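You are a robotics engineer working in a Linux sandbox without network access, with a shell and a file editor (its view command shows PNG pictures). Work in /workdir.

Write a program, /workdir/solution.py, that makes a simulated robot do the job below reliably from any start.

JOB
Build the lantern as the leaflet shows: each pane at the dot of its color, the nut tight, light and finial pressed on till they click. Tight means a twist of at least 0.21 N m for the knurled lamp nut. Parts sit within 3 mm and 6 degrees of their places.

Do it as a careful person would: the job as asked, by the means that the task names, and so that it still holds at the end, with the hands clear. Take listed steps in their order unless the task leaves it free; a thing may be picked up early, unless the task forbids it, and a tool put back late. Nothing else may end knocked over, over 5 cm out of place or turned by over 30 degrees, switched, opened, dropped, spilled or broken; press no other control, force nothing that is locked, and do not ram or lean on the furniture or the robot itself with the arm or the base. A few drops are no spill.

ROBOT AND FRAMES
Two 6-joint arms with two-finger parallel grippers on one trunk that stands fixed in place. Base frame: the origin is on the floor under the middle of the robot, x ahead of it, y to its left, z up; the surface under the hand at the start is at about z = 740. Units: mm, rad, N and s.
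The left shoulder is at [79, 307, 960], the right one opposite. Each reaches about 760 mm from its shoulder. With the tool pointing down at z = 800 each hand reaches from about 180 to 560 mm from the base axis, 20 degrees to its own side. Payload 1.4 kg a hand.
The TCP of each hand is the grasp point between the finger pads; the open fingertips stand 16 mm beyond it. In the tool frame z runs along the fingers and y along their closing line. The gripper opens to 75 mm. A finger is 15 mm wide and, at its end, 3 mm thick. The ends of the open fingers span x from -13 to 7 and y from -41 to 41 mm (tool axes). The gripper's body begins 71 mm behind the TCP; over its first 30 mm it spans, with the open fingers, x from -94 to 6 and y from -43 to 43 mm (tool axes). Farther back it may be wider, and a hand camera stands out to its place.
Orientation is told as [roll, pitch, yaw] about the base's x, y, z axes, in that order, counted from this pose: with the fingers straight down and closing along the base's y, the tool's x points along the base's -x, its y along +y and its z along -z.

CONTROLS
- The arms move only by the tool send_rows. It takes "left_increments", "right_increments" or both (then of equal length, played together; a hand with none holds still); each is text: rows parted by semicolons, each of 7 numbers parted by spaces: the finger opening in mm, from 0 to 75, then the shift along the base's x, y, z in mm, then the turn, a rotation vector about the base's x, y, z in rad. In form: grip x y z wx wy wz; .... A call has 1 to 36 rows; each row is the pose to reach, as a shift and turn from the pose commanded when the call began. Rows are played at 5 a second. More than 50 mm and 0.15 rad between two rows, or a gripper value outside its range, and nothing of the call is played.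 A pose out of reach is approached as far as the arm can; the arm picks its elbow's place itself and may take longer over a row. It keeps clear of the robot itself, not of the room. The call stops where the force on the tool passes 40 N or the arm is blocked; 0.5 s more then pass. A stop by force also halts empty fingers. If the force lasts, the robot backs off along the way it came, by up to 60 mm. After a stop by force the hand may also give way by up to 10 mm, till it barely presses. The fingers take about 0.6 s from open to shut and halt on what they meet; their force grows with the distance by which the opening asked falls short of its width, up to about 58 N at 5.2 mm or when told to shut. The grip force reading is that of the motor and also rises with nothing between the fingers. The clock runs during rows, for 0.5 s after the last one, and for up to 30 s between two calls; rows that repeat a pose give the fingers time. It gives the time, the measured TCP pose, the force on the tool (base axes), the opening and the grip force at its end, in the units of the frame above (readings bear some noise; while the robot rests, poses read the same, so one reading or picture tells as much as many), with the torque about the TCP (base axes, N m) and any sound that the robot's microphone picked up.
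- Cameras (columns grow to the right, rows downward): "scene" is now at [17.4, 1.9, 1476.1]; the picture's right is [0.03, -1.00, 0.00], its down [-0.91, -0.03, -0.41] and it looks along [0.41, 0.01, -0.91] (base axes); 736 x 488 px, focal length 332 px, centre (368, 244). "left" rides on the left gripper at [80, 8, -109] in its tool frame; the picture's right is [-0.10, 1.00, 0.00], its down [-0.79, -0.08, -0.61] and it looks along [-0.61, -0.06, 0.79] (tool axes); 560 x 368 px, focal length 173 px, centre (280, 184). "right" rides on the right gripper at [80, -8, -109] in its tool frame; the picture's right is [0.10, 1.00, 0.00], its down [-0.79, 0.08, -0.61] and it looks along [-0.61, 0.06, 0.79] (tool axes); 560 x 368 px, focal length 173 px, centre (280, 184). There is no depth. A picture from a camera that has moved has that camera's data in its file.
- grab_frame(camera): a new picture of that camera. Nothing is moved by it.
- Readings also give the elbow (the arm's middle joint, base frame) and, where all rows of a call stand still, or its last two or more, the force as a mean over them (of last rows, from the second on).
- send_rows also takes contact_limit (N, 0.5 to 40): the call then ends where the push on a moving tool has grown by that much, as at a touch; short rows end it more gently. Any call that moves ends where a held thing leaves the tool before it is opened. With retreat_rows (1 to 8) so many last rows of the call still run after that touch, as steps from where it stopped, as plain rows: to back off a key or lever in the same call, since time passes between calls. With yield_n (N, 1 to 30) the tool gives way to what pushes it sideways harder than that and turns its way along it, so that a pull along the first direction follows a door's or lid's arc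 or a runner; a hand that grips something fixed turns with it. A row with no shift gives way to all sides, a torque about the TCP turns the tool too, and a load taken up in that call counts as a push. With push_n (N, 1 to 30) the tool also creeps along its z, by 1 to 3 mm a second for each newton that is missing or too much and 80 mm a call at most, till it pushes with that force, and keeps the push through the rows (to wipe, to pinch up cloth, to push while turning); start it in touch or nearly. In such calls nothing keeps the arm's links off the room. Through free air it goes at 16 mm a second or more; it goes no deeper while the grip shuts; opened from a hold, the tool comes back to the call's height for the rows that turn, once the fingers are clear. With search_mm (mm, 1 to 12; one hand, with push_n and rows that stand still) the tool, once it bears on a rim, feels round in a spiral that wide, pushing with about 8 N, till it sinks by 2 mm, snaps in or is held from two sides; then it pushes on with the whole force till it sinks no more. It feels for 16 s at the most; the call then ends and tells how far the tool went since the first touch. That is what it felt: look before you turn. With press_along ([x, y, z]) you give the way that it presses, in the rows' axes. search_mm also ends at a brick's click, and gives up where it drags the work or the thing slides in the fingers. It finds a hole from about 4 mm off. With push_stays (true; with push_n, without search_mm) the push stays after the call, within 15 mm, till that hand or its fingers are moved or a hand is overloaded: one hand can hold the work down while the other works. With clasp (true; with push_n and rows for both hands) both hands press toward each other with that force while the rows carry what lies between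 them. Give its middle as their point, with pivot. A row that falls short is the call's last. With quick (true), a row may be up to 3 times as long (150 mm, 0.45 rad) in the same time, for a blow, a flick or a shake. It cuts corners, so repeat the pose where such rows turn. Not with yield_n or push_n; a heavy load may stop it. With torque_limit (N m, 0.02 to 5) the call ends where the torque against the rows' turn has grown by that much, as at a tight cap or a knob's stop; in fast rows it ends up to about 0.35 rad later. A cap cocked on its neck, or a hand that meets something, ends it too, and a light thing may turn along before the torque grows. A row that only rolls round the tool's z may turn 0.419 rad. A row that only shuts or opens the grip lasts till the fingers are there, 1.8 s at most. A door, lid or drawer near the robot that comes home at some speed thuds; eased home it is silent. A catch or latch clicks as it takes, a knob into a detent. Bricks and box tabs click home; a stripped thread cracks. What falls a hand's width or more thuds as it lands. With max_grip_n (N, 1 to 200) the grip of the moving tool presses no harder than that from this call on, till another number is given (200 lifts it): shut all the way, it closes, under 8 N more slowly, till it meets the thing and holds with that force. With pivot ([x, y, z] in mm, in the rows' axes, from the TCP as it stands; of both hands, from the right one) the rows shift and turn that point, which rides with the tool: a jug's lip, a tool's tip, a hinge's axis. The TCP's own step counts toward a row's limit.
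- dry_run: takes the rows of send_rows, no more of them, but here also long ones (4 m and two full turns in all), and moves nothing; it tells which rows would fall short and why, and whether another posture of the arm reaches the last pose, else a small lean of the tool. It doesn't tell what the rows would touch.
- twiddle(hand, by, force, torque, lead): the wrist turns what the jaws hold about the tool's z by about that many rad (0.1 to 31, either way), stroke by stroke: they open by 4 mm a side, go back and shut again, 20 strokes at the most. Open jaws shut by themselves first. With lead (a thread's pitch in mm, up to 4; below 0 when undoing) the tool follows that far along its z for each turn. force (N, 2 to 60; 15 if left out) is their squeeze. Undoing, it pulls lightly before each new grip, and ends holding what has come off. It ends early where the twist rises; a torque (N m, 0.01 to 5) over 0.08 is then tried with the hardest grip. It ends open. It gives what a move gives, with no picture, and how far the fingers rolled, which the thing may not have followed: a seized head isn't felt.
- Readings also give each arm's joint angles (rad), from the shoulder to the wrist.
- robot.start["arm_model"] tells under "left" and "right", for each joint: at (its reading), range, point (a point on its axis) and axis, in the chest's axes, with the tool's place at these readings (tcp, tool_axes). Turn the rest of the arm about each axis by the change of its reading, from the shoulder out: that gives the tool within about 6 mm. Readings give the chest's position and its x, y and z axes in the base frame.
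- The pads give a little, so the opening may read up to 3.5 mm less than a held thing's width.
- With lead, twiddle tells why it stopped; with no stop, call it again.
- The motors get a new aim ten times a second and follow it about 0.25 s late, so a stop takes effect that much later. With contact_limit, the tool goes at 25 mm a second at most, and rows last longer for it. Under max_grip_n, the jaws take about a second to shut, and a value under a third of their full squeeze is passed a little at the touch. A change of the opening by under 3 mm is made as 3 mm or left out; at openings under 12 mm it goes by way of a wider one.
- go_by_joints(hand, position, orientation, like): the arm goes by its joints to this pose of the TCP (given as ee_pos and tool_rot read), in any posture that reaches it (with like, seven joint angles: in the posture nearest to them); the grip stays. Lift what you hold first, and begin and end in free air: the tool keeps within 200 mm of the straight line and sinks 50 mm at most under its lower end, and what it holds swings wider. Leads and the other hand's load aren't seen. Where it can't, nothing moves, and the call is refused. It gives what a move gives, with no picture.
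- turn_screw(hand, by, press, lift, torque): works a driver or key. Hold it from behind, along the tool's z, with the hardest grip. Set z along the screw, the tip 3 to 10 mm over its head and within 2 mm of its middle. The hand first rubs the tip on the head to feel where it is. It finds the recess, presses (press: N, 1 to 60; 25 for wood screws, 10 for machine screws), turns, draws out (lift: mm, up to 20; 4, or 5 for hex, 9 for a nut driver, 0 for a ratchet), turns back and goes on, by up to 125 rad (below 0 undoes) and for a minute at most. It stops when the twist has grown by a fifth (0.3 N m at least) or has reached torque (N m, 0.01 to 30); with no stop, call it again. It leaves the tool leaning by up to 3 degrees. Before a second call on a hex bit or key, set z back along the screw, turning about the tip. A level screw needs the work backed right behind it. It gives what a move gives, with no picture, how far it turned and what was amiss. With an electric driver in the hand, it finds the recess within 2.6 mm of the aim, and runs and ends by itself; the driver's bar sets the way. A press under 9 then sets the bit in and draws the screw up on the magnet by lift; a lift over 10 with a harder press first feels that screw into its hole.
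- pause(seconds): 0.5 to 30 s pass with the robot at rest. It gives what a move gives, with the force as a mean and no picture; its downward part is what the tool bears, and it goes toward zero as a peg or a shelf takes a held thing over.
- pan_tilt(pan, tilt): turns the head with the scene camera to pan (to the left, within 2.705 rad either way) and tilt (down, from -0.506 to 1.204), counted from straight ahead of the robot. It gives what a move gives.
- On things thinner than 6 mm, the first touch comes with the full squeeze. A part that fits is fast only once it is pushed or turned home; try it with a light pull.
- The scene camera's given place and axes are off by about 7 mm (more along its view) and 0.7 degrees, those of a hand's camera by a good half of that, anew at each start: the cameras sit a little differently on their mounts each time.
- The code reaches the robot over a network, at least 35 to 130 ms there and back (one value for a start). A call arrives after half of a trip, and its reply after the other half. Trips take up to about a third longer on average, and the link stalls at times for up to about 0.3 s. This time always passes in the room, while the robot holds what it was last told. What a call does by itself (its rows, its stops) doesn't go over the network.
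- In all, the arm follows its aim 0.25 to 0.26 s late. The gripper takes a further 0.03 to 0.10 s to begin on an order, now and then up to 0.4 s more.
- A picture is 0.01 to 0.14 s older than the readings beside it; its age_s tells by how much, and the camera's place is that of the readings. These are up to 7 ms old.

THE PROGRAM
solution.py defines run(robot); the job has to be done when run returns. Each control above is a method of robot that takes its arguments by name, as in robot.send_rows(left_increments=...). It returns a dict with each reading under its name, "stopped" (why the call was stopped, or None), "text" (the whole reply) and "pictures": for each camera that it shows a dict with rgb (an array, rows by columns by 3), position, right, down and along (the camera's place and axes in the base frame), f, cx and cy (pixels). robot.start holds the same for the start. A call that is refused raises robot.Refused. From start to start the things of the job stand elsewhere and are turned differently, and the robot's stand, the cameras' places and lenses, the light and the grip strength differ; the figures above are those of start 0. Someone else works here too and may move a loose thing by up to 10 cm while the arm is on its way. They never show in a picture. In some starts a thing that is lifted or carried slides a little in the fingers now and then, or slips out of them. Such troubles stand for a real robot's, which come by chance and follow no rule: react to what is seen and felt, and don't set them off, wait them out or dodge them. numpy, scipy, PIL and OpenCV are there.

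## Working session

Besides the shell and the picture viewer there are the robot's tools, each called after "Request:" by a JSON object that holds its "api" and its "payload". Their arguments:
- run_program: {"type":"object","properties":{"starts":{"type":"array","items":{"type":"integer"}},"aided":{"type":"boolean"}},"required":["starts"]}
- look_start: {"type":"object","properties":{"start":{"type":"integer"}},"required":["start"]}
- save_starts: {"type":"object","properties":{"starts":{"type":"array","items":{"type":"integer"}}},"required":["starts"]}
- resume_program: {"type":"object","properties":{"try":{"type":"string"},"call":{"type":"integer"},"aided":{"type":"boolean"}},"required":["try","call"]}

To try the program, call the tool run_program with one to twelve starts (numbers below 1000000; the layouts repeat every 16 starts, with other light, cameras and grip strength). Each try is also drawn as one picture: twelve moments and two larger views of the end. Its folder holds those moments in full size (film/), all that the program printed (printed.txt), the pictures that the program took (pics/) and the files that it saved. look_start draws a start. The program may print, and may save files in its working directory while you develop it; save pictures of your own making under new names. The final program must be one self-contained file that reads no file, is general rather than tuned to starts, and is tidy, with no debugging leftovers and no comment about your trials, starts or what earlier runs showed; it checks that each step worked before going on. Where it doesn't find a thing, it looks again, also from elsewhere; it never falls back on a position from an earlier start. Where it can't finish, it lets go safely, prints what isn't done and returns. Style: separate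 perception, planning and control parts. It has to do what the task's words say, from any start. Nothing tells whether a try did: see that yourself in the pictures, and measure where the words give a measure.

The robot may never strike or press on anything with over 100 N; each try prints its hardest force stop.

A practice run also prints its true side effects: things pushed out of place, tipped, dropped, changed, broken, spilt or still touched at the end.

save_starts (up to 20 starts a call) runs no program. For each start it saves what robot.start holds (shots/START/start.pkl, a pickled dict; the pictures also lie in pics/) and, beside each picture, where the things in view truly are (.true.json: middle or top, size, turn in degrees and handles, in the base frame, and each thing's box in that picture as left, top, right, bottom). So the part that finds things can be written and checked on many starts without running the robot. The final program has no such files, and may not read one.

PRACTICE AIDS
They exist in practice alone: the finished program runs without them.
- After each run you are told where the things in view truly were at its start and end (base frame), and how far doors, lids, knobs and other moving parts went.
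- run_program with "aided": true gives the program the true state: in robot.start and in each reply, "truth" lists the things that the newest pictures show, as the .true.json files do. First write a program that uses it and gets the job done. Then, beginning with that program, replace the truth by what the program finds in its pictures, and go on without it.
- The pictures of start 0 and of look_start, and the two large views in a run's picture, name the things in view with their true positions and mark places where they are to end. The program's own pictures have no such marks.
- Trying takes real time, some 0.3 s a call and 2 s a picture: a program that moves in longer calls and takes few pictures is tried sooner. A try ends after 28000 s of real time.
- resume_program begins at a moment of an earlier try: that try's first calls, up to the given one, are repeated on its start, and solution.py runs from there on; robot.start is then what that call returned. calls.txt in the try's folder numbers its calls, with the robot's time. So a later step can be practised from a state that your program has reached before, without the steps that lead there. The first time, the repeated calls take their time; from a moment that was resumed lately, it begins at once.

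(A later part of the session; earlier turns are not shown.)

```bash
cd /workdir; head -c 29000 dev/p8_skills.py
```

```text
# =============================================================================
# Control, part 2: moving both arms, and looking about.
# =============================================================================

class Mover:
    """Takes the arms from one free pose to another."""

    SPEED = 235.0

    def __init__(self, link, world):
        self.link, self.world = link, world

    def try_go(self, goals, grips=None, landing=None):
        """Move one or both arms to their goals, at the same time where they can; tells whether there was a way."""
        grips = {arm: (grips or {}).get(arm, arm.grip) for arm in goals}
        gaps = {arm: arm.gap if arm.load else grips[arm] for arm in goals}
        routes = plan_routes(self.world, goals, gaps)
        if routes is None:
            return False
        rows = {arm: np.vstack([arm.still(2 * (arm.gap > gaps[arm] + 16)), arm.rows(legs, self.SPEED, arm is landing)])
                for arm, legs in routes.items()}
        if len(rows) == 2:
            second = list(rows)[1]
            delay = least_delay(*(arm_balls(arm, rows[arm], gaps[arm], arm.carried) for arm in rows))
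            rows[second] = np.vstack([second.still(delay), rows[second]])
        note('  go', [(arm.name, len(routes[arm]), len(rows[arm])) for arm in rows])
        for arm in rows:
            arm.drift = np.eye(4)
        self.link.play({arm: arm.track(rows[arm], grips[arm]) for arm in rows})
        return True

    def go(self, arm, tool, grip=None, work=None, spots=()):
        """Move an arm; tells whether the other one has gone to one of the spots meanwhile.

        work are the poses that the arm will need next: it lands, and the other arm makes room for them.
        """
        other, landing = self.world.other(arm), None if work is None else arm
        grips = {} if grip is None else {arm: grip}
        for spot in itertools.islice(spots, 3):
            if self.try_go({arm: tool} if np.allclose(spot, other.pose) else {other: spot, arm: tool}, grips, landing):
                return True
        needs = arm_balls(arm, arm.model.joints(np.array([tool] if work is None else work))[0], Hand.OPEN, arm.carried)
        in_the_way = distances_between(needs, arm_balls(other, other.angles, other.gap, other.carried)).min() < 20
        if (in_the_way or not self.try_go({arm: tool}, grips, landing)) \
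                and not self.try_go({other: rest_pose(other), arm: tool}, grips, landing):
            self.rest()
            if not self.try_go({arm: tool}, grips, landing):
                raise Trouble(f"there is no free way for the {arm.name} arm")
        return False

    def rest(self):
        """Take both arms out of the head camera's way."""
        away = [arm for arm in self.world.arms if length((arm.pose - rest_pose(arm))[:3, 3]) > 30]
        if away and not self.try_go({arm: rest_pose(arm) for arm in away}):
            raise Trouble("there is no free way to the rest poses")


class Scout:
    """Finds out where things are."""

    FOUND = {"pane rack": 0.2}
    SHOWS = 0.35

    def __init__(self, link, world, mover):
        self.link, self.world, self.mover = link, world, mover
        self.head_error = np.eye(4)
        self.views = []

    def survey(self):
        """Find the kit, and calibrate both arms on its base."""
        world = self.world
        for arm in world.arms:
            fit = fit_mount(View(self.link.readings["pictures"][arm.name]), arm.side, arm.gap)
            arm.model.set_mount(fit.values, fit.covariance)
            note('mount', arm.name, fit.quality(), fit.values[:3])
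        world.things.append(Thing("unseen", np.eye(4)))
        self.mover.rest()
        world.things.pop()
        groups = {kind: as_delivered(kind) for kind in LOOKS if kind not in ("post", "pane")}
        world.places += [thing.place for group in groups.values() for thing in group[1:]]
        base = groups["base"][0]
        self.find_base(base)
        world.things.append(Thing("leaflet", find_leaflet(self.views[0])))
        missing = [group for group in list(groups.values())[1:] if not self.identify(self.views[0], group, 1)]
        close = [view for arm in world.arms for view in self.calibrate(arm, base)]
        for group in missing:
            self.look_for(group, rests=1)
        self.match_panes(base, close[::3])
        return base

    def overview(self, pan=0.0):
        self.mover.rest()
        self.link.call("pan_tilt", pan=pan, tilt=1.15)
        view = self.link.picture("scene")
        view.pose = self.head_error @ view.pose
        return view

    def find_base(self, base):
        """Find the base with the head camera, and by its size put that camera's height right."""
        for pan in (0.0, 0.5, -0.5):
            view = self.overview(pan)
            if self.identify(view, [base], 1):
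                motion, _ = locate([view], [base], [], 2.0, spread=(4, 4, 15, 0.01, 0.01, 0.03))
                self.head_error = frame(-UP * ((motion @ base.pose)[2, 3] - base.pose[2, 3]))
                view.pose, base.pose = self.head_error @ view.pose, levelled(motion, base.pose) @ base.pose
                return self.keep(view)
        raise Trouble("the base is nowhere to be seen")

    def keep(self, view):
        self.views.append(view)
        seen = shows(view, SPOTS, self.world.standing())
        self.world.bare[seen] |= view.sample(view.colours.bare.astype(np.float32), view.project(SPOTS[seen])) > 0.5

    def calibrate(self, arm, base):
        """Look at the base in several postures, to learn where the arm truly is; gives the views."""
        views = []
        for _ in range(3):
            for tools in calibration_spots(arm, base):
                if len(tools) and self.world.room(arm, arm.model.joints(tools[0])[0], Hand.OPEN, others=World.NOBODY) > 20:
                    self.mover.go(arm, tools[0])
                    view = arm.picture()
                    seen, quality = sight(view, base, self.world.standing(), (9 if len(views) < 2 else 4) * DEG)
                    miss = length((view.pose @ seen - base.pose)[:3, 3])
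                    note('cal', arm.name, quality, difference(view.pose @ seen, base.pose))
                    if quality > 0.45 and miss < (70 if len(views) < 2 else 25):
                        arm.model.learn(view.angles, seen, base.pose)
                        view.pose = base.pose @ inverse(seen)
                        views.append(view)
            if len(views) >= 7:
                return views
            self.look_again(base)
        raise Trouble(f"the {arm.name} camera does not see the base well enough")

    def match_panes(self, base, views):
        """Note for each pane the dot of its colour."""
        world = self.world
        panes, dots = world.of_kind("pane"), dot_hues(views, base, world.standing())
        group, views = world.group(panes[0]), []
        for attempt in range(4):
            view = self.look_at(panes[2 + attempt].middle + UP * 50) if attempt else self.views[0]
            if view and set_right(view, group, world.standing())[1] > 0.25:
                views.append(view)
                order, lead = match_hues(pane_hues(views, panes, world.standing()), dots)
                note('hues', pane_hues(views, panes, world.standing()) / DEG, dots / DEG, order, lead)
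                if lead > 0.2:
                    break
        if not views:
            raise Trouble("the colours of the panes cannot be seen")
        for pane, dot in zip(panes, order):
            pane.dot = dot

    def look_at(self, point):
        """A close picture of a point by the nearer free hand, or None."""
        for arm in sorted(self.world.arms, key=lambda arm: length(point - arm.model.linkage.root)):
            for tool in itertools.islice(look_spots(self.world, arm, point), 0 if arm.load else 3):
                if self.mover.try_go({arm: tool}) or self.mover.try_go({self.world.other(arm): rest_pose(self.world.other(arm)), arm: tool}):
                    return arm.picture()
        return None

    def identify(self, view, group, rests=None):
        """Search one view for a group of things on the table, and note where it is; tells whether it was found."""
        world, thing = self.world, group[0]
        finds = weigh(search(view, group, world.standing(group), LOOKS[thing.kind][1][:rests]), thing)
        note('search', thing.kind, [round(find.score, 2) for find in finds[:4]], finds[0].pose[:3, 3] if finds else '')
        if not finds or finds[0].score < self.FOUND.get(thing.kind, 0.3):
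            return False
        move_all(group, finds[0].pose @ inverse(thing.pose))
        world.things += [member for member in group if member not in world.things]
        thing.place, thing.seated = None, False
        clear = view.focal < 250 and all(finds[0].score > find.score + 0.08 for find in finds[1:])
        thing.sure = clear or thing.kind not in ("finial", "post") or finds[0].score > 0.8
        return True

    def find_in_place(self, view, thing):
        """Check whether a part that got lost has dropped into a place near by."""
        world = self.world
        for place in world.places:
            if place.kind == thing.kind and world.is_free(place) and length((place.pose - thing.pose)[:2, 3]) < 30:
                landmarks, others = world.group(place.carrier), world.standing([thing])
                if set_right(view, landmarks, others)[1] > self.SHOWS:
                    lowest = np.clip((thing.pose - place.pose)[2, 3], NUT_SEAT - THREAD_START, 0)
                    pose, quality = fit_seated([view], Thing(thing.kind, place.pose), others,
                                               place.hitches(lowest, place.entry + 2))
                    note('in place?', quality, (pose - place.pose)[:3, 3])
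                    if quality > 0.45:
                        thing.pose, thing.place, thing.sure = pose, place, True
                        thing.seated = pose[2, 3] - place.pose[2, 3] < SEATED and not HANDLING[thing.kind].clicks
                        return True
        return False

    def look_again(self, thing):
        """Find a part or a fixture that is not where it was believed to be."""
        thing.place, self.views = None, []
        self.look_for(self.world.group(thing), thing.middle)

    def look_for(self, group, near=None, rests=None):
        """Search the table for a group of things, first where it is likeliest."""
        world, thing = self.world, group[0]
        chance = np.ones(len(SPOTS)) if near is None else 0.003 + np.exp(-((SPOTS - near)[:, :2] ** 2).sum(axis=1) / 90 ** 2)
        chance *= world.clearance(SPOTS + UP * 5, group) > 5
        neighbours, taken = cdist(SPOTS, SPOTS) < 110, len(self.views)
        for index in range(taken + 14):
            if index >= taken:
                point = SPOTS[np.argmax((neighbours @ chance) * (chance > 0.1 * chance.max()) + chance)]
                from_head = near is not None and index == (0 if thing.shape.radius > 70 else 2)
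                view = self.overview() if from_head else self.look_at(point)
                chance[np.linalg.norm(SPOTS - point, axis=1) < 50] *= 1.0 if from_head else 0.1
                if view is None:
                    continue
                self.keep(view)
            view = self.views[min(index, len(self.views) - 1)]
            if near is not None and self.find_in_place(view, thing) or self.identify(view, group, rests):
                if thing.sure or near is None:
                    return
                chance = 0.003 + np.exp(-((SPOTS - thing.middle)[:, :2] ** 2).sum(axis=1) / 40 ** 2)
                continue
            things, points = world.standing(group), SPOTS + UP * 5
            from_afar = np.linalg.norm(points - view.pose[:3, 3], axis=1) > 330
            chance *= np.where(patches(view, thing.kind, things, points), np.where(from_afar, 30.0, 0.3),
                               np.where(shows(view, points, things), 0.02, 1.0))
        raise Trouble(f"the {thing.kind} is nowhere to be seen")


# =============================================================================
# Control, part 3: fitting parts. While one hand works, the other one's camera watches from the side.
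# =============================================================================

class Fitter:
    """Picks parts and sets them in their places."""

    SHOWS = 0.3
    ABOVE, BELOW = 3.5, 4.0
    TRIES = 8

    def __init__(self, link, world, mover):
        self.link, self.world, self.mover = link, world, mover
        self.watched = False

    @staticmethod
    def lose(thing):
        thing.sure, thing.hints = False, [hint for hint in thing.hints if hint.score < 0] + [Find(-0.2, thing.pose)]
        raise Trouble(f"the {thing.kind} is not where it was")

    def aim(self, arm, thing, radius):
        """Look at a thing from the hand above it, and put its pose and the arm's drift right."""
        view, things, group = arm.picture(), self.world.standing(), self.world.group(thing)
        view.pose = arm.drift @ view.pose
        round_one = len(group) == 1 and lean_of(thing.pose) < 0.3 and HANDLING[thing.kind].turns > 6
        turn = 0.0 if round_one else min(0.4 * radius / group[0].shape.radius, 0.25)
        dump('aim', self.world, arm, [view], thing=thing, radius=radius)
        spread = (3, 3, 2, 0.004, 0.004, 0.08)
        motion, fit = locate([view], group, things, radius, turn, spread)
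        note('aim', thing.kind, fit.quality(), fit.counts, difference(motion @ thing.pose, thing.pose))
        if radius > 10 and group[0].kind == "post rack":
            half_turn = turned_about(np.eye(4), group[0].middle, UP * math.pi)
            if locate([view], *moved(group, things, half_turn), radius, turn, spread)[1].quality() > fit.quality() + 0.08:
                move_all(group, half_turn)
                raise Trouble("the posts stand the other way round")
        if fit.quality() < (self.SHOWS if radius > 10 else 0.6 * self.SHOWS):
            if radius < 10 and fit.counts.sum() < 20:
                return
            self.lose(group[0])
        level = levelled(motion, group[0].pose)
        move_all(group, level)
        arm.drift, view.pose = level @ inverse(motion) @ arm.drift, level @ inverse(motion) @ view.pose
        if len(group) > 1:
            motion, fit = locate([view], [thing], things, 2.0, spread=(1, 1, 0.5, 0.015, 0.015, 0.03))
            note('  own', fit.quality(), fit.counts, difference(motion @ thing.pose, thing.pose))
            if fit.quality() > 0.7 * self.SHOWS:
                thing.pose = motion @ thing.pose
            elif radius > 10 and fit.counts.sum() > 20:
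                self.lose(thing)

    def take(self, move, lift):
        """Close the hand on a part, with room above to lift it by so much."""
        arm, thing, grip = move.arm, move.thing, move.grip
        self.mover.go(arm, shifted(move.tool, UP * HOVER), opening(grip), column(move.tool, lift, 50))
        self.watched = False
        grasp = inverse(thing.pose) @ move.tool
        self.aim(arm, thing, 14.0)
        arm.come_down(shifted(inverse(arm.drift) @ thing.pose @ grasp, UP * 9))
        self.aim(arm, thing, 4.0)
        arm.come_down(inverse(arm.drift) @ thing.pose @ grasp)
        arm.ease()
        miss = apply(inverse(arm.drift @ arm.pose) @ thing.pose @ grasp, Hand.PINCH) - Hand.PINCH
        if miss[2] > 4.5:
            note('short', miss, brief(arm))
            raise Trouble(f"the fingers do not get round the {thing.kind}")
        arm.send(arm.still(2), 0, max_grip_n=HANDLING[thing.kind].squeeze)
        note('shut', miss, brief(arm))
        if not max(1.2, grip.width - 5) < arm.gap < grip.width + 3:
            self.lose(thing)
        arm.load, arm.width, arm.in_tool = thing, arm.gap, shifted(inverse(grip.pose), miss * (1, 0, 1))
        thing.place, thing.seated, thing.hints = None, False, []

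    def carry(self, move):
        """Bring a part to its place, set it in and let go."""
        lift = lift_for(move.thing)
        self.take(move, lift)
        move.thing.presses = 0
        move.arm.rise(lift)
        self.put(move)

    def put(self, move):
        arm, place, other = move.arm, move.place, self.world.other(move.arm)
        tool = place.pose @ move.spin @ inverse(arm.in_tool)
        spots = watch_spots(self.world, arm, tool, place) if place.carrier else ()
        self.watched = self.mover.go(arm, shifted(tool, UP * (place.entry + 22)), None,
                                     column(tool, place.entry + 25, 50), spots)
        clicks = self.link.clicks
        if place.carrier:
            self.watched = self.watched or self.watch_from(other, spots)
            self.insert(move, spots)
            if HANDLING[place.kind].clicks or self.offset(move)[2] > 2.5:
                arm.press((6, 10, 14, 18) if HANDLING[place.kind].clicks else (8,), clicks)
        else:
            arm.lower(30)
        self.release(move, self.link.clicks > clicks)

    def press_home(self, move):
        """Take hold of a part that is in its place but not home, and press it down."""
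        clicks = self.link.clicks
        self.take(move, HOVER)
        move.thing.presses += 1
        move.arm.press((10, 15, 20, 25, 30) if HANDLING[move.thing.kind].clicks else (8, 14), clicks)
        self.release(move, self.link.clicks > clicks)

    def release(self, move, clicked=False):
        """Let go of the held part at its place, and see whether it sits there."""
        arm, thing, place = move.arm, move.thing, move.place
        thing.pose = place.pose @ move.spin
        thing.place, thing.sure = (place, True) if place.carrier else (None, False)
        arm.open(arm.gap + 16)
        arm.rise(HOVER)
        if place.carrier and HANDLING[thing.kind].clicks:
            note('clicked', clicked)
            thing.seated = clicked or self.seat_gap(arm, thing, place) < 1.2 * thing.presses > 0
        elif place.carrier:
            thing.seated = self.seat_gap(arm, thing, place) < SEATED

    def withdraw(self, move):
        """Take the hand up, with its part unless that has slipped out, is safely in or is stuck."""
        arm = move.arm
        if arm.load and arm.holds:
            if self.is_in(move):
                return self.release(move)
            if not arm.rise(np.clip(move.place.entry + 25 - self.offset(move)[2], HOVER, 200), contact_limit=22):
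                return
        if arm.load:
            arm.load.pose, arm.load.sure = arm.load_pose, False
        if not arm.grip:
            arm.open(arm.gap + 16)
        arm.rise(HOVER)

    def watch_from(self, watcher, spots, away=0.0):
        """Take the watching hand to the next of the spots that lies so far away; tells whether it got to one."""
        spots = (spot for spot in spots if length((spot - watcher.pose)[:3, 3]) >= away)
        return any(self.mover.try_go({watcher: spot}) for spot in itertools.islice(spots, 6))

    def pictures(self, arm):
        views = [arm.picture()]
        if self.watched:
            views.append(self.world.other(arm).picture())
            views[1].blockers.append((Hand.shape(arm.side, round(arm.gap)), inverse(views[1].pose) @ views[0].tool, 2.0))
        return views

    def measure(self, move):
        """See how the held part stands to its fixture, and put both and the arm's drift right."""
        arm, landmarks, views = move.arm, self.world.group(move.place.carrier), self.pictures(move.arm)
        dump('measure', self.world, arm, views, landmarks=landmarks, slide=0)
        seen = fit_load(views, move.thing.kind, arm.in_tool, arm.model.mount(), landmarks, self.world.standing())
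        note('  measure', seen.part, seen.marks, 'slid', difference(seen.slid @ landmarks[0].pose, landmarks[0].pose)[[0, 1, 5]],
             'dG', difference(seen.in_tool, arm.in_tool), 'drift', difference(seen.tool, views[0].tool)[:3])
        if seen.marks < 0.8 * self.SHOWS:
            self.lose(landmarks[0])
        if seen.part > np.clip(0.58 * seen.marks, self.SHOWS, 0.41):
            move_all(landmarks, levelled(seen.slid, landmarks[0].pose))
            arm.in_tool, arm.drift = seen.in_tool, seen.tool @ inverse(views[0].tool)
        elif not self.is_in(move):
            raise Trouble(f"the {move.thing.kind} has shifted in the hand")

    @staticmethod
    def offset(move):
        """How far the held part's tip is from where it is to end."""
        return apply(move.arm.load_pose, move.place.tip) - apply(move.place.pose, move.place.tip)

    def align(self, move, gate, bias):
        """Bring the held part just over a gate; tells whether it is seen to be in line with it."""
        arm, above = move.arm, UP * (gate.height + self.ABOVE) + bias
        for slack in (1.0, 1.25, 1.5, 1.75, 2.5):
            goal, miss = shifted(move.place.pose @ move.spin, above), self.offset(move) - above
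            turn = length(difference(goal, arm.load_pose)[3:])
            note('align', round(gate.height), miss, difference(arm.load_pose, goal)[3:] / DEG)
            if max(length(miss[:2]) / gate.tolerance, turn / DEG / max(1.0, gate.tolerance)) < slack \
                    and 1.5 - self.ABOVE < miss[2] < 15:
                return True
            arm.settle(inverse(arm.drift) @ goal @ inverse(arm.in_tool), apply(arm.in_tool, move.place.tip),
                       0.8 * gate.tolerance)
            self.measure(move)
        return False

    def sink(self, move, level):
        """Lower the held part to a level over its seat; tells whether it got there, or at least safely in."""
        move.arm.lower(self.offset(move)[2] - level)
        note('sank', round(level), self.offset(move), brief(move.arm))
        return self.offset(move)[2] < max(level + 2.2, move.place.safe)

    def pass_gate(self, move, gate, end):
        """Try the gate with a short step, then go on down to the level end; where the part is held up, feel about."""
        arm = move.arm
        for level in (gate.height - self.BELOW, end):
            if not self.sink(move, level):
                if gate.feel:
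                    arm.send(arm.still(3), search_mm=4, **arm.pushing(5))
                    note('felt', self.offset(move), brief(arm))
                if not ((gate.feel or level == end) and self.sink(move, level)):
                    return

    def is_in(self, move):
        offset = self.offset(move)
        return move.place.carrier and offset[2] < move.place.safe and length(offset[:2]) < 6

    def insert(self, move, spots):
        """Lower the held part from gate to gate till it is safely in.

        Where it is blocked the hand lifts it clear and lines it up anew.
        Later the watcher looks from elsewhere, and at last the aim is varied a little.
        """
        arm, place = move.arm, move.place
        gate, blocks = place.gates[0], 0
        self.measure(move)
        while blocks < self.TRIES:
            below = next((other for other in place.gates if other.height < gate.height), None)
            end = below.height + self.ABOVE if below else -2.0
            if self.align(move, gate, heading(2.4 * blocks) * 0.8 * (blocks > 2)):
                self.pass_gate(move, gate, end)
                if not self.is_in(move) or self.offset(move)[2] > 2.5:
                    self.measure(move)
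            height = self.offset(move)[2]
            note('at', self.offset(move))
            if self.is_in(move):
                return
            if below and height < end + 3:
                gate = below
                continue
            blocks += 1
            gate = min((other for other in place.gates if other.height > height - 3), default=place.gates[0])
            note('blocked', blocks, gate)
            arm.rise(max(gate.height + PIN + 3 - height, 1.0), 50.0)
            if blocks == 2 and self.watch_from(self.world.other(arm), spots, 120.0):
                self.watched = True
                self.measure(move)
        raise Trouble(f"the {move.thing.kind} does not go in")

    def seat_gap(self, arm, thing, place):
        """How far above its seat a part is seen after it was let go."""
        things = [other for other in self.world.standing() if other.place is not place]
        landmarks = [other for other in self.world.group(place.carrier) if other in things]
        views = self.pictures(arm)
        dump('seat', self.world, arm, views, thing=thing, landmarks=landmarks)
        views = [view for view in views if set_right(view, landmarks, things + [thing])[1] > 0.8 * self.SHOWS]
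        if not views:
            self.lose(landmarks[0])
        pose, quality = fit_seated(views, thing, things, place.hitches(0, place.safe + 5))
        note('seat', thing.kind, len(views), quality, difference(pose, thing.pose))
        if quality < 1.1 * self.SHOWS:
            self.lose(thing)
        gap = pose[2, 3] - thing.pose[2, 3]
        if gap > SEATED:
            thing.pose = pose
        return gap


class Screwer:
    """Turns the nut down its thread stroke by stroke, and tightens it. Headings are those of the tool about the rod."""

    SNUG, TIGHT = 0.15, 0.3

    def __init__(self, world, mover, nut):
        self.world, self.mover, self.nut = world, mover, nut
        self.strokes = plan_strokes(world, nut)
        if self.strokes is None:
            raise Trouble("no hand can turn the nut")
        self.arm, self.start, self.heading = self.strokes.arm, self.strokes.high - 0.2, self.strokes.door
        self.bias = np.zeros(3)
        note('strokes', self.arm.name, np.array(self.strokes[2:]) / DEG)

    def tool_at(self, angle, lift=0.0):
        return inverse(self.arm.drift) @ upright(self.nut.pose[:3, 3] + UP * lift, angle) @ self.strokes.grip

    def arc(self, first, last, step, lift=0.0):
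        count = max(1, math.ceil(abs(last - first) / step))
        return np.array([self.tool_at(angle, lift) for angle in np.linspace(first, last, count + 1)[1:]])

    def swing(self, tools, bias=0.0):
        """Open the fingers and go quickly round the rod."""
        tools[:, :3, 3] += np.linspace(0, 2, len(tools)).clip(0, 1)[:, None] * bias
        rows = self.arm.model.joints(tools)[0]
        self.arm.send(np.vstack([self.arm.still(1), rows, rows[-1]]), SWING_GAP, quick=True)

    def look(self):
        """Put the arm's drift and the nut's height right."""
        arm, nut, things = self.arm, self.nut, self.world.standing()
        view, landmarks = arm.picture(), self.world.group(nut)
        view.pose = arm.drift @ view.pose
        dump('screw', self.world, arm, [view], landmarks=landmarks)
        motion, quality = set_right(view, landmarks, things)
        if quality < Fitter.SHOWS:
            Fitter.lose(landmarks[0])
        arm.drift = motion @ arm.drift
        nut.pose = shifted(nut.pose, UP * 0.5 * (fit_seated([view], nut, things, np.outer((-1, -0.5, 0, 0.5, 1), UP))[0] - nut.pose)[2, 3])
        note('  look', quality, 'nut', nut.pose[2, 3] - BASE_TOP, 'drift', difference(arm.drift @ arm.pose, arm.pose))

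    def wind_up(self):
        """Go a little past the start of the stroke and come forward to it, till the nut is seen between the pads."""
        high = self.strokes.high
        for attempt in range(4):
            learning = attempt == 0 and self.heading < self.start - 2
            self.swing(np.concatenate([self.arc(self.heading, high, 0.36, 3.0), [self.tool_at(high, 3.0)],
                                       self.arc(high, self.start, 0.07)]), self.bias * learning)
            self.heading = self.start
            self.look()
            miss = apply(self.tool_at(self.start), Hand.PINCH) - apply(self.arm.pose, Hand.PINCH)
            note('  swung', miss)
            self.bias += 0.8 * miss * learning
            if length(miss[:2]) < 2 and abs(miss[2]) < 1.3 or miss[2] < -6:
                break
        if length(miss) > 6:
            raise Trouble("the fingers do not get round the nut")

    def stroke(self, snug):
        """Grip the nut and turn it, pressing a little; tells whether the twist ended it."""
        arm, tool = self.arm, self.arm.pose
        before = arm.reading("ft_torque")
        rows = arm.model.joints(self.arc(self.start, self.strokes.low, 0.06 if snug else 0.14))[0][:32]
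        stopped = arm.send(np.vstack([arm.still(1), rows]), 0, max_grip_n=58, **arm.pushing(8 if snug else 3),
                           torque_limit=self.TIGHT if snug else self.SNUG)
        self.heading += wrap(difference(arm.pose, tool)[5] + 2) - 2
        note('stroke', snug, stopped, (self.start - self.heading) / DEG, before, brief(arm))
        if arm.gap < HANDLING["nut"].width - 5:
            Fitter.lose(self.nut)
        return stopped

    def screw_home(self):
        arm, nut, door = self.arm, self.nut, self.strokes.door
        arm.drift = np.eye(4)
        sweep = self.arc(self.strokes.low - 0.1, self.strokes.high, 0.4)
        self.mover.go(arm, self.tool_at(door, HOVER), SWING_GAP, np.concatenate([sw
```

```bash
cd /workdir; tail -c +28900 dev/p8_skills.py; cat dev/lib.py dev/x1.py dev/bench.py dev/build.py dev/devrun.py
```

```text
trokes.high, 0.4)
        self.mover.go(arm, self.tool_at(door, HOVER), SWING_GAP, np.concatenate([sweep, [self.tool_at(door, HOVER)]]))
        self.look()
        arm.come_down(self.tool_at(door, 3.0))
        seat, snug, tight, run = BASE_TOP + NUT_SEAT, False, False, 0.0
        while not tight and run < THREAD_START - NUT_SEAT + 4 * PITCH:
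            self.wind_up()
            stopped = self.stroke(snug)
            advance = PITCH * (self.start - self.heading) / (2 * math.pi)
            run += max(advance, 0.2)
            nut.pose[2, 3] = max(seat, nut.pose[2, 3] - advance)
            tight = snug and stopped and nut.pose[2, 3] < seat + 1.5
            snug = stopped or (snug and nut.pose[2, 3] < seat + 0.5)
        self.swing(self.arc(self.heading, door, 0.36, 3.0))
        arm.rise(HOVER)
        if not tight:
            raise Trouble("the nut does not come tight")
exec(open('/workdir/dev/load.py').read())
import rec
exec(compile(open('/workdir/dev/x1.py').read(),'/workdir/dev/x1.py','exec'))
exec(compile(open('/workdir/dev/bench.py').read(),'/workdir/dev/bench.py','exec'))
"""dev harness: logging, dumps, checkpoints"""
import io,traceback
_R=[None]
def note(*a):
    if _R[0]: _R[0].note(*[np.round(x,2) if isinstance(x,(np.ndarray,float)) else x for x in a])
def begin(robot,n=0):
    _R[0]=rec.Recorder(robot,n); return _R[0]
def brief(arm,r=None):
    r=r or arm.link.readings; h=arm.name
    return 'F %s T %s gap %.1f/%.0f %s'%(np.round(r.get(h+'_mean force',r[h+'_wrist_force']),1),np.round(r[h+'_ft_torque'],2),arm.gap,r[h+'_grip_force'],extra(r))
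def extra(r):
    return ' | '.join(l for l in r['text'].split('\n') if not l.startswith(('left_','right_','clock','chest','head','left joints','right joints')))
class _P(pickle.Pickler):
    def persistent_id(s,o):
        if isinstance(o,Link): return ('link',)
        if isinstance(o,Shape):
            for k,v in SHAPES.items():
                if v is o: return ('shape',k)
        if isinstance(o,View): return ('view',)
class _U(pickle.Unpickler):
    link=None
    def persistent_load(s,p): return s.link if p[0]=='link' else SHAPES[p[1]] if p[0]=='shape' else None
    def find_class(s,m,n): return globals()[n] if m in('lib','__main__','solution',__name__) else super().find_class(m,n)
def _dumps(o):
    b=io.BytesIO()
    try: _P(b).dump(o)
    except Exception as e: note('PICKLE',e)
    return b.getvalue()
def _loads(b,link=None): u=_U(io.BytesIO(b)); u.link=link; return u.load()
def dump(tag,W,arm,views,**kw):
    if _R[0] and _R[0].robot.__class__.__name__!='Mock':
        d=dict(tag=tag,n=_R[0].n,things=W.standing(),kind=arm.load and arm.load.kind,in_tool=arm.in_tool,side=arm.side,gaps=(arm.gap,W.other(arm).gap),
               mounts=(arm.model.mount(),W.other(arm).model.mount()),poses=[v.pose for v in views],tools=[v.tool for v in views],**kw)
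        with open('dumps.pkl','ab') as f: pickle.dump(_dumps(d),f)
def checkpoint(job,why=''):
    if _R[0]:
        rd={k:v for k,v in job.link.readings.items() if k!='pictures'}
        with open('cks.pkl','ab') as f: pickle.dump((_R[0].n,_dumps(job),rd,why),f)
        if _R[0].robot.__class__.__name__!='Mock': note('checkpoint')
def loads(path):
    f=open(path,'rb')
    while True:
        try: yield pickle.load(f)
        except EOFError: return
def rundir(run): return sorted(glob.glob(f'/workdir/runs/{run}') or glob.glob(f'/workdir/runs/{run}*')+glob.glob(f'/workdir/mruns/{run}*'))[0]
def restore(robot,run,n=None):
    C=list(loads(rundir(run)+'/cks.pkl')); c=[c for c in C if c[0]==n or c[3]==n][0]
    if robot is None: robot=type('R',(),dict(start=c[2]))
    job=_loads(c[1],Link(robot)); job.scout.views=[]; return job
"""offline replay of measurements"""
def cases(run,tag='measure'):
    L=rec.read(run)
    for d in map(_loads,loads(rundir(run)+'/dumps.pkl')):
        if d['tag']!=tag: continue
        k=len(d['poses']); d['pics']=[list(L[d['n']-k+1+i][3]['pictures'].values())[0] for i in range(k)]; d['run']=run
        yield d
def scene(d):
    vs=[View(p) for p in d['pics']]
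    for v,P,T,g,M,s in zip(vs,d['poses'],d['tools'],d['gaps'],d['mounts'],(d['side'],-d['side'])):
        v.pose=P.copy(); v.tool=T; v.blockers=[(Hand.shape(s,round(g)),inverse(M),1.5)]
    if len(vs)>1: vs[1].blockers.append((Hand.shape(d['side'],round(d['gaps'][0])),inverse(vs[1].pose)@vs[0].tool,2.0))
    return vs
def overlay(v,group,things,sc=2,half=None,centre=None,label=None):
    im=cv2.resize(v.rgb[:,:,::-1].clip(0,255).astype(np.uint8),None,fx=sc,fy=sc,interpolation=cv2.INTER_CUBIC)
    for i,t in enumerate(group):
        for p in v.project(Outline(v,[t],things).points): cv2.circle(im,tuple(int(round(x)) for x in (p+0.5)*sc-0.5),1,(255,0,255) if i else (255,255,0),-1)
    if half:
        h=np.broadcast_to(half,2); c=np.clip(v.project(group[0].middle if centre is None else centre),h,v.size-h).astype(int); im=im[(c[1]-h[1])*sc:(c[1]+h[1])*sc,(c[0]-h[0])*sc:(c[0]+h[0])*sc].copy()
    im=im[::-1,::-1].copy() if v.focal<250 else im
    if label: cv2.putText(im,str(label),(3,14),0,0.5,(0,255,255),1)
    return im
class Done(BaseException): pass
class Replay:
    """feeds recorded replies; stops after call `until` or when the calls differ in kind"""
    class Refused(Exception): pass
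    def __init__(s,run,until=10**6,n=0):
        s.L=rec.read(run); s.start=s.L[n][3]; s.n=n; s.until=until
    def __getattr__(s,name):
        def call(**kw):
            s.n+=1
            if s.n>s.until or s.n not in s.L or s.L[s.n][0]!=name: raise Done(s.n,name)
            return s.L[s.n][3]
        return call
def replay(run,until,work=lambda job:(job.prepare(),job.build())):
    job=Job(Replay(run,until))
    try: work(job)
    except Done as e: print('replay ended',e)
    return job
"""build.py dev|final: one self-contained solution.py"""
import sys,glob,ast,re
src=''.join(open(f).read() for f in sorted(glob.glob('/workdir/dev/p[0-9]*.py')))
if sys.argv[1]=='final':
    lines=src.split('\n'); kill=set()
    for n in ast.walk(ast.parse(src)):
        if isinstance(n,ast.Expr) and isinstance(n.value,ast.Call) and getattr(n.value.func,'id','') in('note','dump','checkpoint'): kill|=set(range(n.lineno-1,n.end_lineno))
    src=open('/workdir/dev/head.txt').read()+'\n'.join(l for i,l in enumerate(lines) if i not in kill)
else:
    src="import os\nos.environ['OMP_NUM_THREADS']=os.environ['OPENBLAS_NUM_THREADS']='1'\nimport pickle,glob,time,sys,types\n_m=sys.modules['lib']=types.ModuleType('lib'); __name__='lib'\n"+src+open('/workdir/dev/rec.py').read()+open('/workdir/dev/x1.py').read().replace('rec.Recorder','Recorder')+open('/workdir/dev/'+(sys.argv[2] if len(sys.argv)>2 else 'devrun.py')).read()+'_m.__dict__.update(globals())\nfor _c in list(globals().values()):\n    if isinstance(_c,type) and issubclass(_c,tuple): _c.__module__="lib"\n'
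compile(src,'solution.py','exec'); open('/workdir/solution.py','w').write(src); print(len(src.split('\n')),'lines')
def run(robot):
    robot=begin(robot); job=Job(robot); job.PATIENCE=4
    try:
        job.prepare(); steps=job.steps; failed=0
        for places in steps:
            job.steps=[places]
            try: job.build()
            except Exception:
                note(traceback.format_exc()); failed+=1
                if failed>1: break
                job.draw_back()
        job.steps=steps
    except Exception: note(traceback.format_exc())
    job.finish(); note('END',job.link.readings.get('clock'))
```

```bash
cd /workdir; cp -r dev old/dev_i; cat tmp/b5.py; echo ------; cat tmp/b6.py; echo -----; cat tmp/w2.py; echo -----; cat tmp/b1.py; echo ----; cat tmp/b2.py; echo ----; cat dev/mall.sh; cat dev/tr.sh; ls runs | tail -30
```

```text
import sys; sys.path.insert(0,'/workdir/dev')
from lib import *
for d in cases('038_start64','aim'):
    if d['n'] in (583,597):
        v=scene(d)[0]; th=d['thing']; m,f=locate([v],[th],d['things'],4,0.1,(3,3,2,.004,.004,.08))
        T=inverse(m)@d['poses'][0]@inverse(d['mounts'][0]); print('table plane in tool',T[2,:3].round(3),(T[2,3]-TABLE).round(1),'corner heights',[(apply(T,p)[2]-TABLE).round(1) for p in((-94,43,-71),(-94,-43,-71),(-90,0,-55),(-94,0,-101))])
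C=[]
for run in ('038_start55','038_start60','038_start66','038_start57'):
  for d in cases(run,'measure'):
    if len(d['poses'])<2: continue
    T=d['tools'][0]; e=apply(inverse(T),d['poses'][1][:3,3]); r=unit(e-(-60,0,-60))
    v=scene(d)[1]; px=v.project(apply(T,np.array([(-100,0,-80),(0,0,10),(-100,0,-40)])))
    if v.inside(px,20).all() and not v.blockers[0][0].hides(apply(inverse(d['tools'][1]),apply(T,np.array([(-90.,0,-60),(-70,0,-60),(-100,0,-90)]))),d['mounts'][1][:3,3],3).any(): C.append((abs(r[1]),run,d['n'],d['gaps'][0],d))
C.sort(key=lambda c:-c[0]); ims=[]; seen=set()
for c in C:
    if (c[1],round(c[3]/10)) in seen or len(ims)>=6: continue
    seen.add((c[1],round(c[3]/10))); d=c[4]; vs=scene(d); s=fit_load(vs,d['kind'],d['in_tool'],d['mounts'][0],d['landmarks'],d['things']); v=vs[1]; T=s.tool; sc=3
    im=cv2.resize((255*(v.rgb[:,:,::-1]/255.)**0.55).astype(np.uint8),None,fx=sc,fy=sc,interpolation=cv2.INTER_CUBIC); B=Hand.balls(round(c[3])); P=apply(T,B[:,:3])
    M=np.zeros(im.shape[:2],np.uint8)
    for p,r in zip(P,B[:,3]):
        q=v.project(p+r*unit(np.random.default_rng(0).normal(size=(80,3)))); cv2.fillConvexPoly(M,cv2.convexHull(((q+.5)*sc).astype(np.int32)),1)
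    cv2.drawContours(im,cv2.findContours(M,cv2.RETR_EXTERNAL,cv2.CHAIN_APPROX_NONE)[0],-1,(0,255,255),1)
    ce=np.clip(v.project(apply(T,(-50,0,-50))),90,v.size-90).astype(int); im=im[(ce[1]-90)*sc:(ce[1]+90)*sc,(ce[0]-90)*sc:(ce[0]+90)*sc][::-1,::-1].copy(); cv2.putText(im,str(c[:4]),(3,14),0,.45,(0,0,255),1); ims.append(im)
while len(ims)%3: ims.append(ims[0]*0)
cv2.imwrite('tmp/o.png',np.vstack([np.hstack(ims[i:i+3]) for i in range(0,len(ims),3)]))
------
import sys; sys.path.insert(0,'/workdir/dev')
from lib import *
ims=[]
for run,n,y0 in (('038_start66',291,0),('038_start57',306,0),('038_start57',56,-1)):
  for d in cases(run,'measure'):
    if d['n']!=n: continue
    vs=scene(d); s=fit_load(vs,d['kind'],d['in_tool'],d['mounts'][0],d['landmarks'],d['things']); v=vs[1]; T=s.tool; sc=6
    e=apply(inverse(T),v.pose[:3,3]); y=y0*np.sign(e[1])*d['gaps'][0]/2; print(e,y)
    im=cv2.resize((255*(v.rgb[:,:,::-1]/255.)**0.55).astype(np.uint8),None,fx=sc,fy=sc,interpolation=cv2.INTER_CUBIC)
    px=lambda x,z: tuple(((v.project(apply(T,(x,y,z)))+.5)*sc).astype(int).tolist())
    for x in range(-100,11,10): cv2.line(im,px(x,20),px(x,-100),(0,255,255) if x%50==0 else (0,160,0),1)
    for z in range(-100,21,10): cv2.line(im,px(-100,z),px(10,z),(0,255,255) if z%50==0 else (0,160,0),1)
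    for x,z in zip(Hand.FAR_EDGE,Hand.LEVELS): cv2.circle(im,px(x,z),3,(0,0,255),-1)
    ce=np.clip(v.project(apply(T,(-55,y,-40))),70,v.size-70).astype(int); ims.append(im[(ce[1]-70)*sc:(ce[1]+70)*sc,(ce[0]-45)*sc:(ce[0]+45)*sc][::-1,::-1].copy())
cv2.imwrite('tmp/o.png',np.hstack(ims))
-----
import sys; sys.path.insert(0,'/workdir/dev')
from lib import *
rows=[]
for a in sys.argv[1:]:
    run,n=a.split('/'); run=run.replace(':','_start')
    for d in cases(run,'measure'):
        if d['n']!=int(n): continue
        vs=scene(d); mount=d['mounts'][0]; p0=[v.pose.copy() for v in vs]
        seen=fit_load(vs,d['kind'],d['in_tool'],mount,d['landmarks'],d['things'])
        print(a,'part %.2f marks %.2f'%(seen.part,seen.marks),'in_tool',d['in_tool'][:3,3].round(1),np.round(difference(seen.in_tool,d['in_tool']),2))
        ims=[]
        for it in (d['in_tool'],seen.in_tool):
            held=Thing(d['kind'],seen.tool@it); sc=5 if held.shape.radius<30 else 3; h=200//sc
            ims+=[overlay(v,[held],d['things']+[held],sc,(h,h),held.middle-UP*8,label=a+' %d'%len(Outline(v,[held],d['things']).points)) for v in (vs*2)[:2]]
        rows.append(np.hstack(ims))
cv2.imwrite('tmp/o.png',np.vstack(rows))
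-----
import sys; sys.path.insert(0,'dev')
from lib import *
run=sys.argv[1]; ns=list(map(int,sys.argv[2:])); rows=[]
for d in cases(run,'seat'):
    if d['n'] in ns:
        vs=scene(d); th=d['thing']; things=[t for t in d['things'] if t is not th and t.kind!=th.kind or t.place is not th.place]
        things=[t for t in d['things'] if t.place is not th.place]; ims=[]
        for v in vs:
            m,q=set_right(v,d['landmarks'],things+[th]); print(d['n'],'marks',q,difference(v.pose,inverse(m)@v.pose).round(2))
            print('  alone',fit_seated([v],th,things,th.place.hitches(0,th.place.safe+5))[1],len(Outline(v,[th],things).points))
            ims.append(overlay(v,[th]+d['landmarks'],things+[th],2,(200,150)))
        rows.append(np.hstack(ims+[np.zeros_like(ims[0])]*(2-len(ims))))
cv2.imwrite('tmp/o.png',np.vstack(rows))
----
import sys; sys.path.insert(0,'/workdir/dev')
from lib import *
ims=[]
for a in sys.argv[1:]:
    run,n=a.split('/'); run=run.replace(':','_start')
    for d in cases(run,'aim'):
        if d['n']!=int(n): continue
        v=scene(d)[0]; th=d['thing']
        ims.append(overlay(v,[th],d['things'],3,(90,70),label=a))
while len(ims)%3: ims.append(ims[0]*0)
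cv2.imwrite('tmp/o.png',np.vstack([np.hstack(ims[i:i+3]) for i in range(0,len(ims),3)]))
----
#!/bin/bash
# mall.sh mode layouts...
cd /workdir; m=$1; shift
printf '%s\n' "$@" | timeout 575 xargs -P 2 -n 1 python dev/mrun.py $m 2>&1 | sort -n | cut -c1-${W:-500}
#!/bin/bash
# tr.sh run [pattern-to-exclude] [width]
f=$(ls -d /workdir/runs/$1/trace.txt /workdir/mruns/$1/trace.txt 2>/dev/null)
[ -z "$f" ] && f=$(ls -d /workdir/runs/$1*/trace.txt /workdir/mruns/$1*/trace.txt 2>/dev/null)
sed 's/  */ /g; s/\[ /\[/g; s/ \]/\]/g' $f | grep -vE "${2:-^$}" | cut -c1-${3:-170}
032_start42
033_start31
033_start34
034_start34
035_start34
036_start34
037_start43
037_start44
037_start45
037_start46
037_start47
037_start48
037_start49
037_start50
037_start51
037_start52
037_start53
037_start54
038_start55
038_start56
038_start57
038_start58
038_start59
038_start60
038_start61
038_start62
038_start63
038_start64
038_start65
038_start66
```

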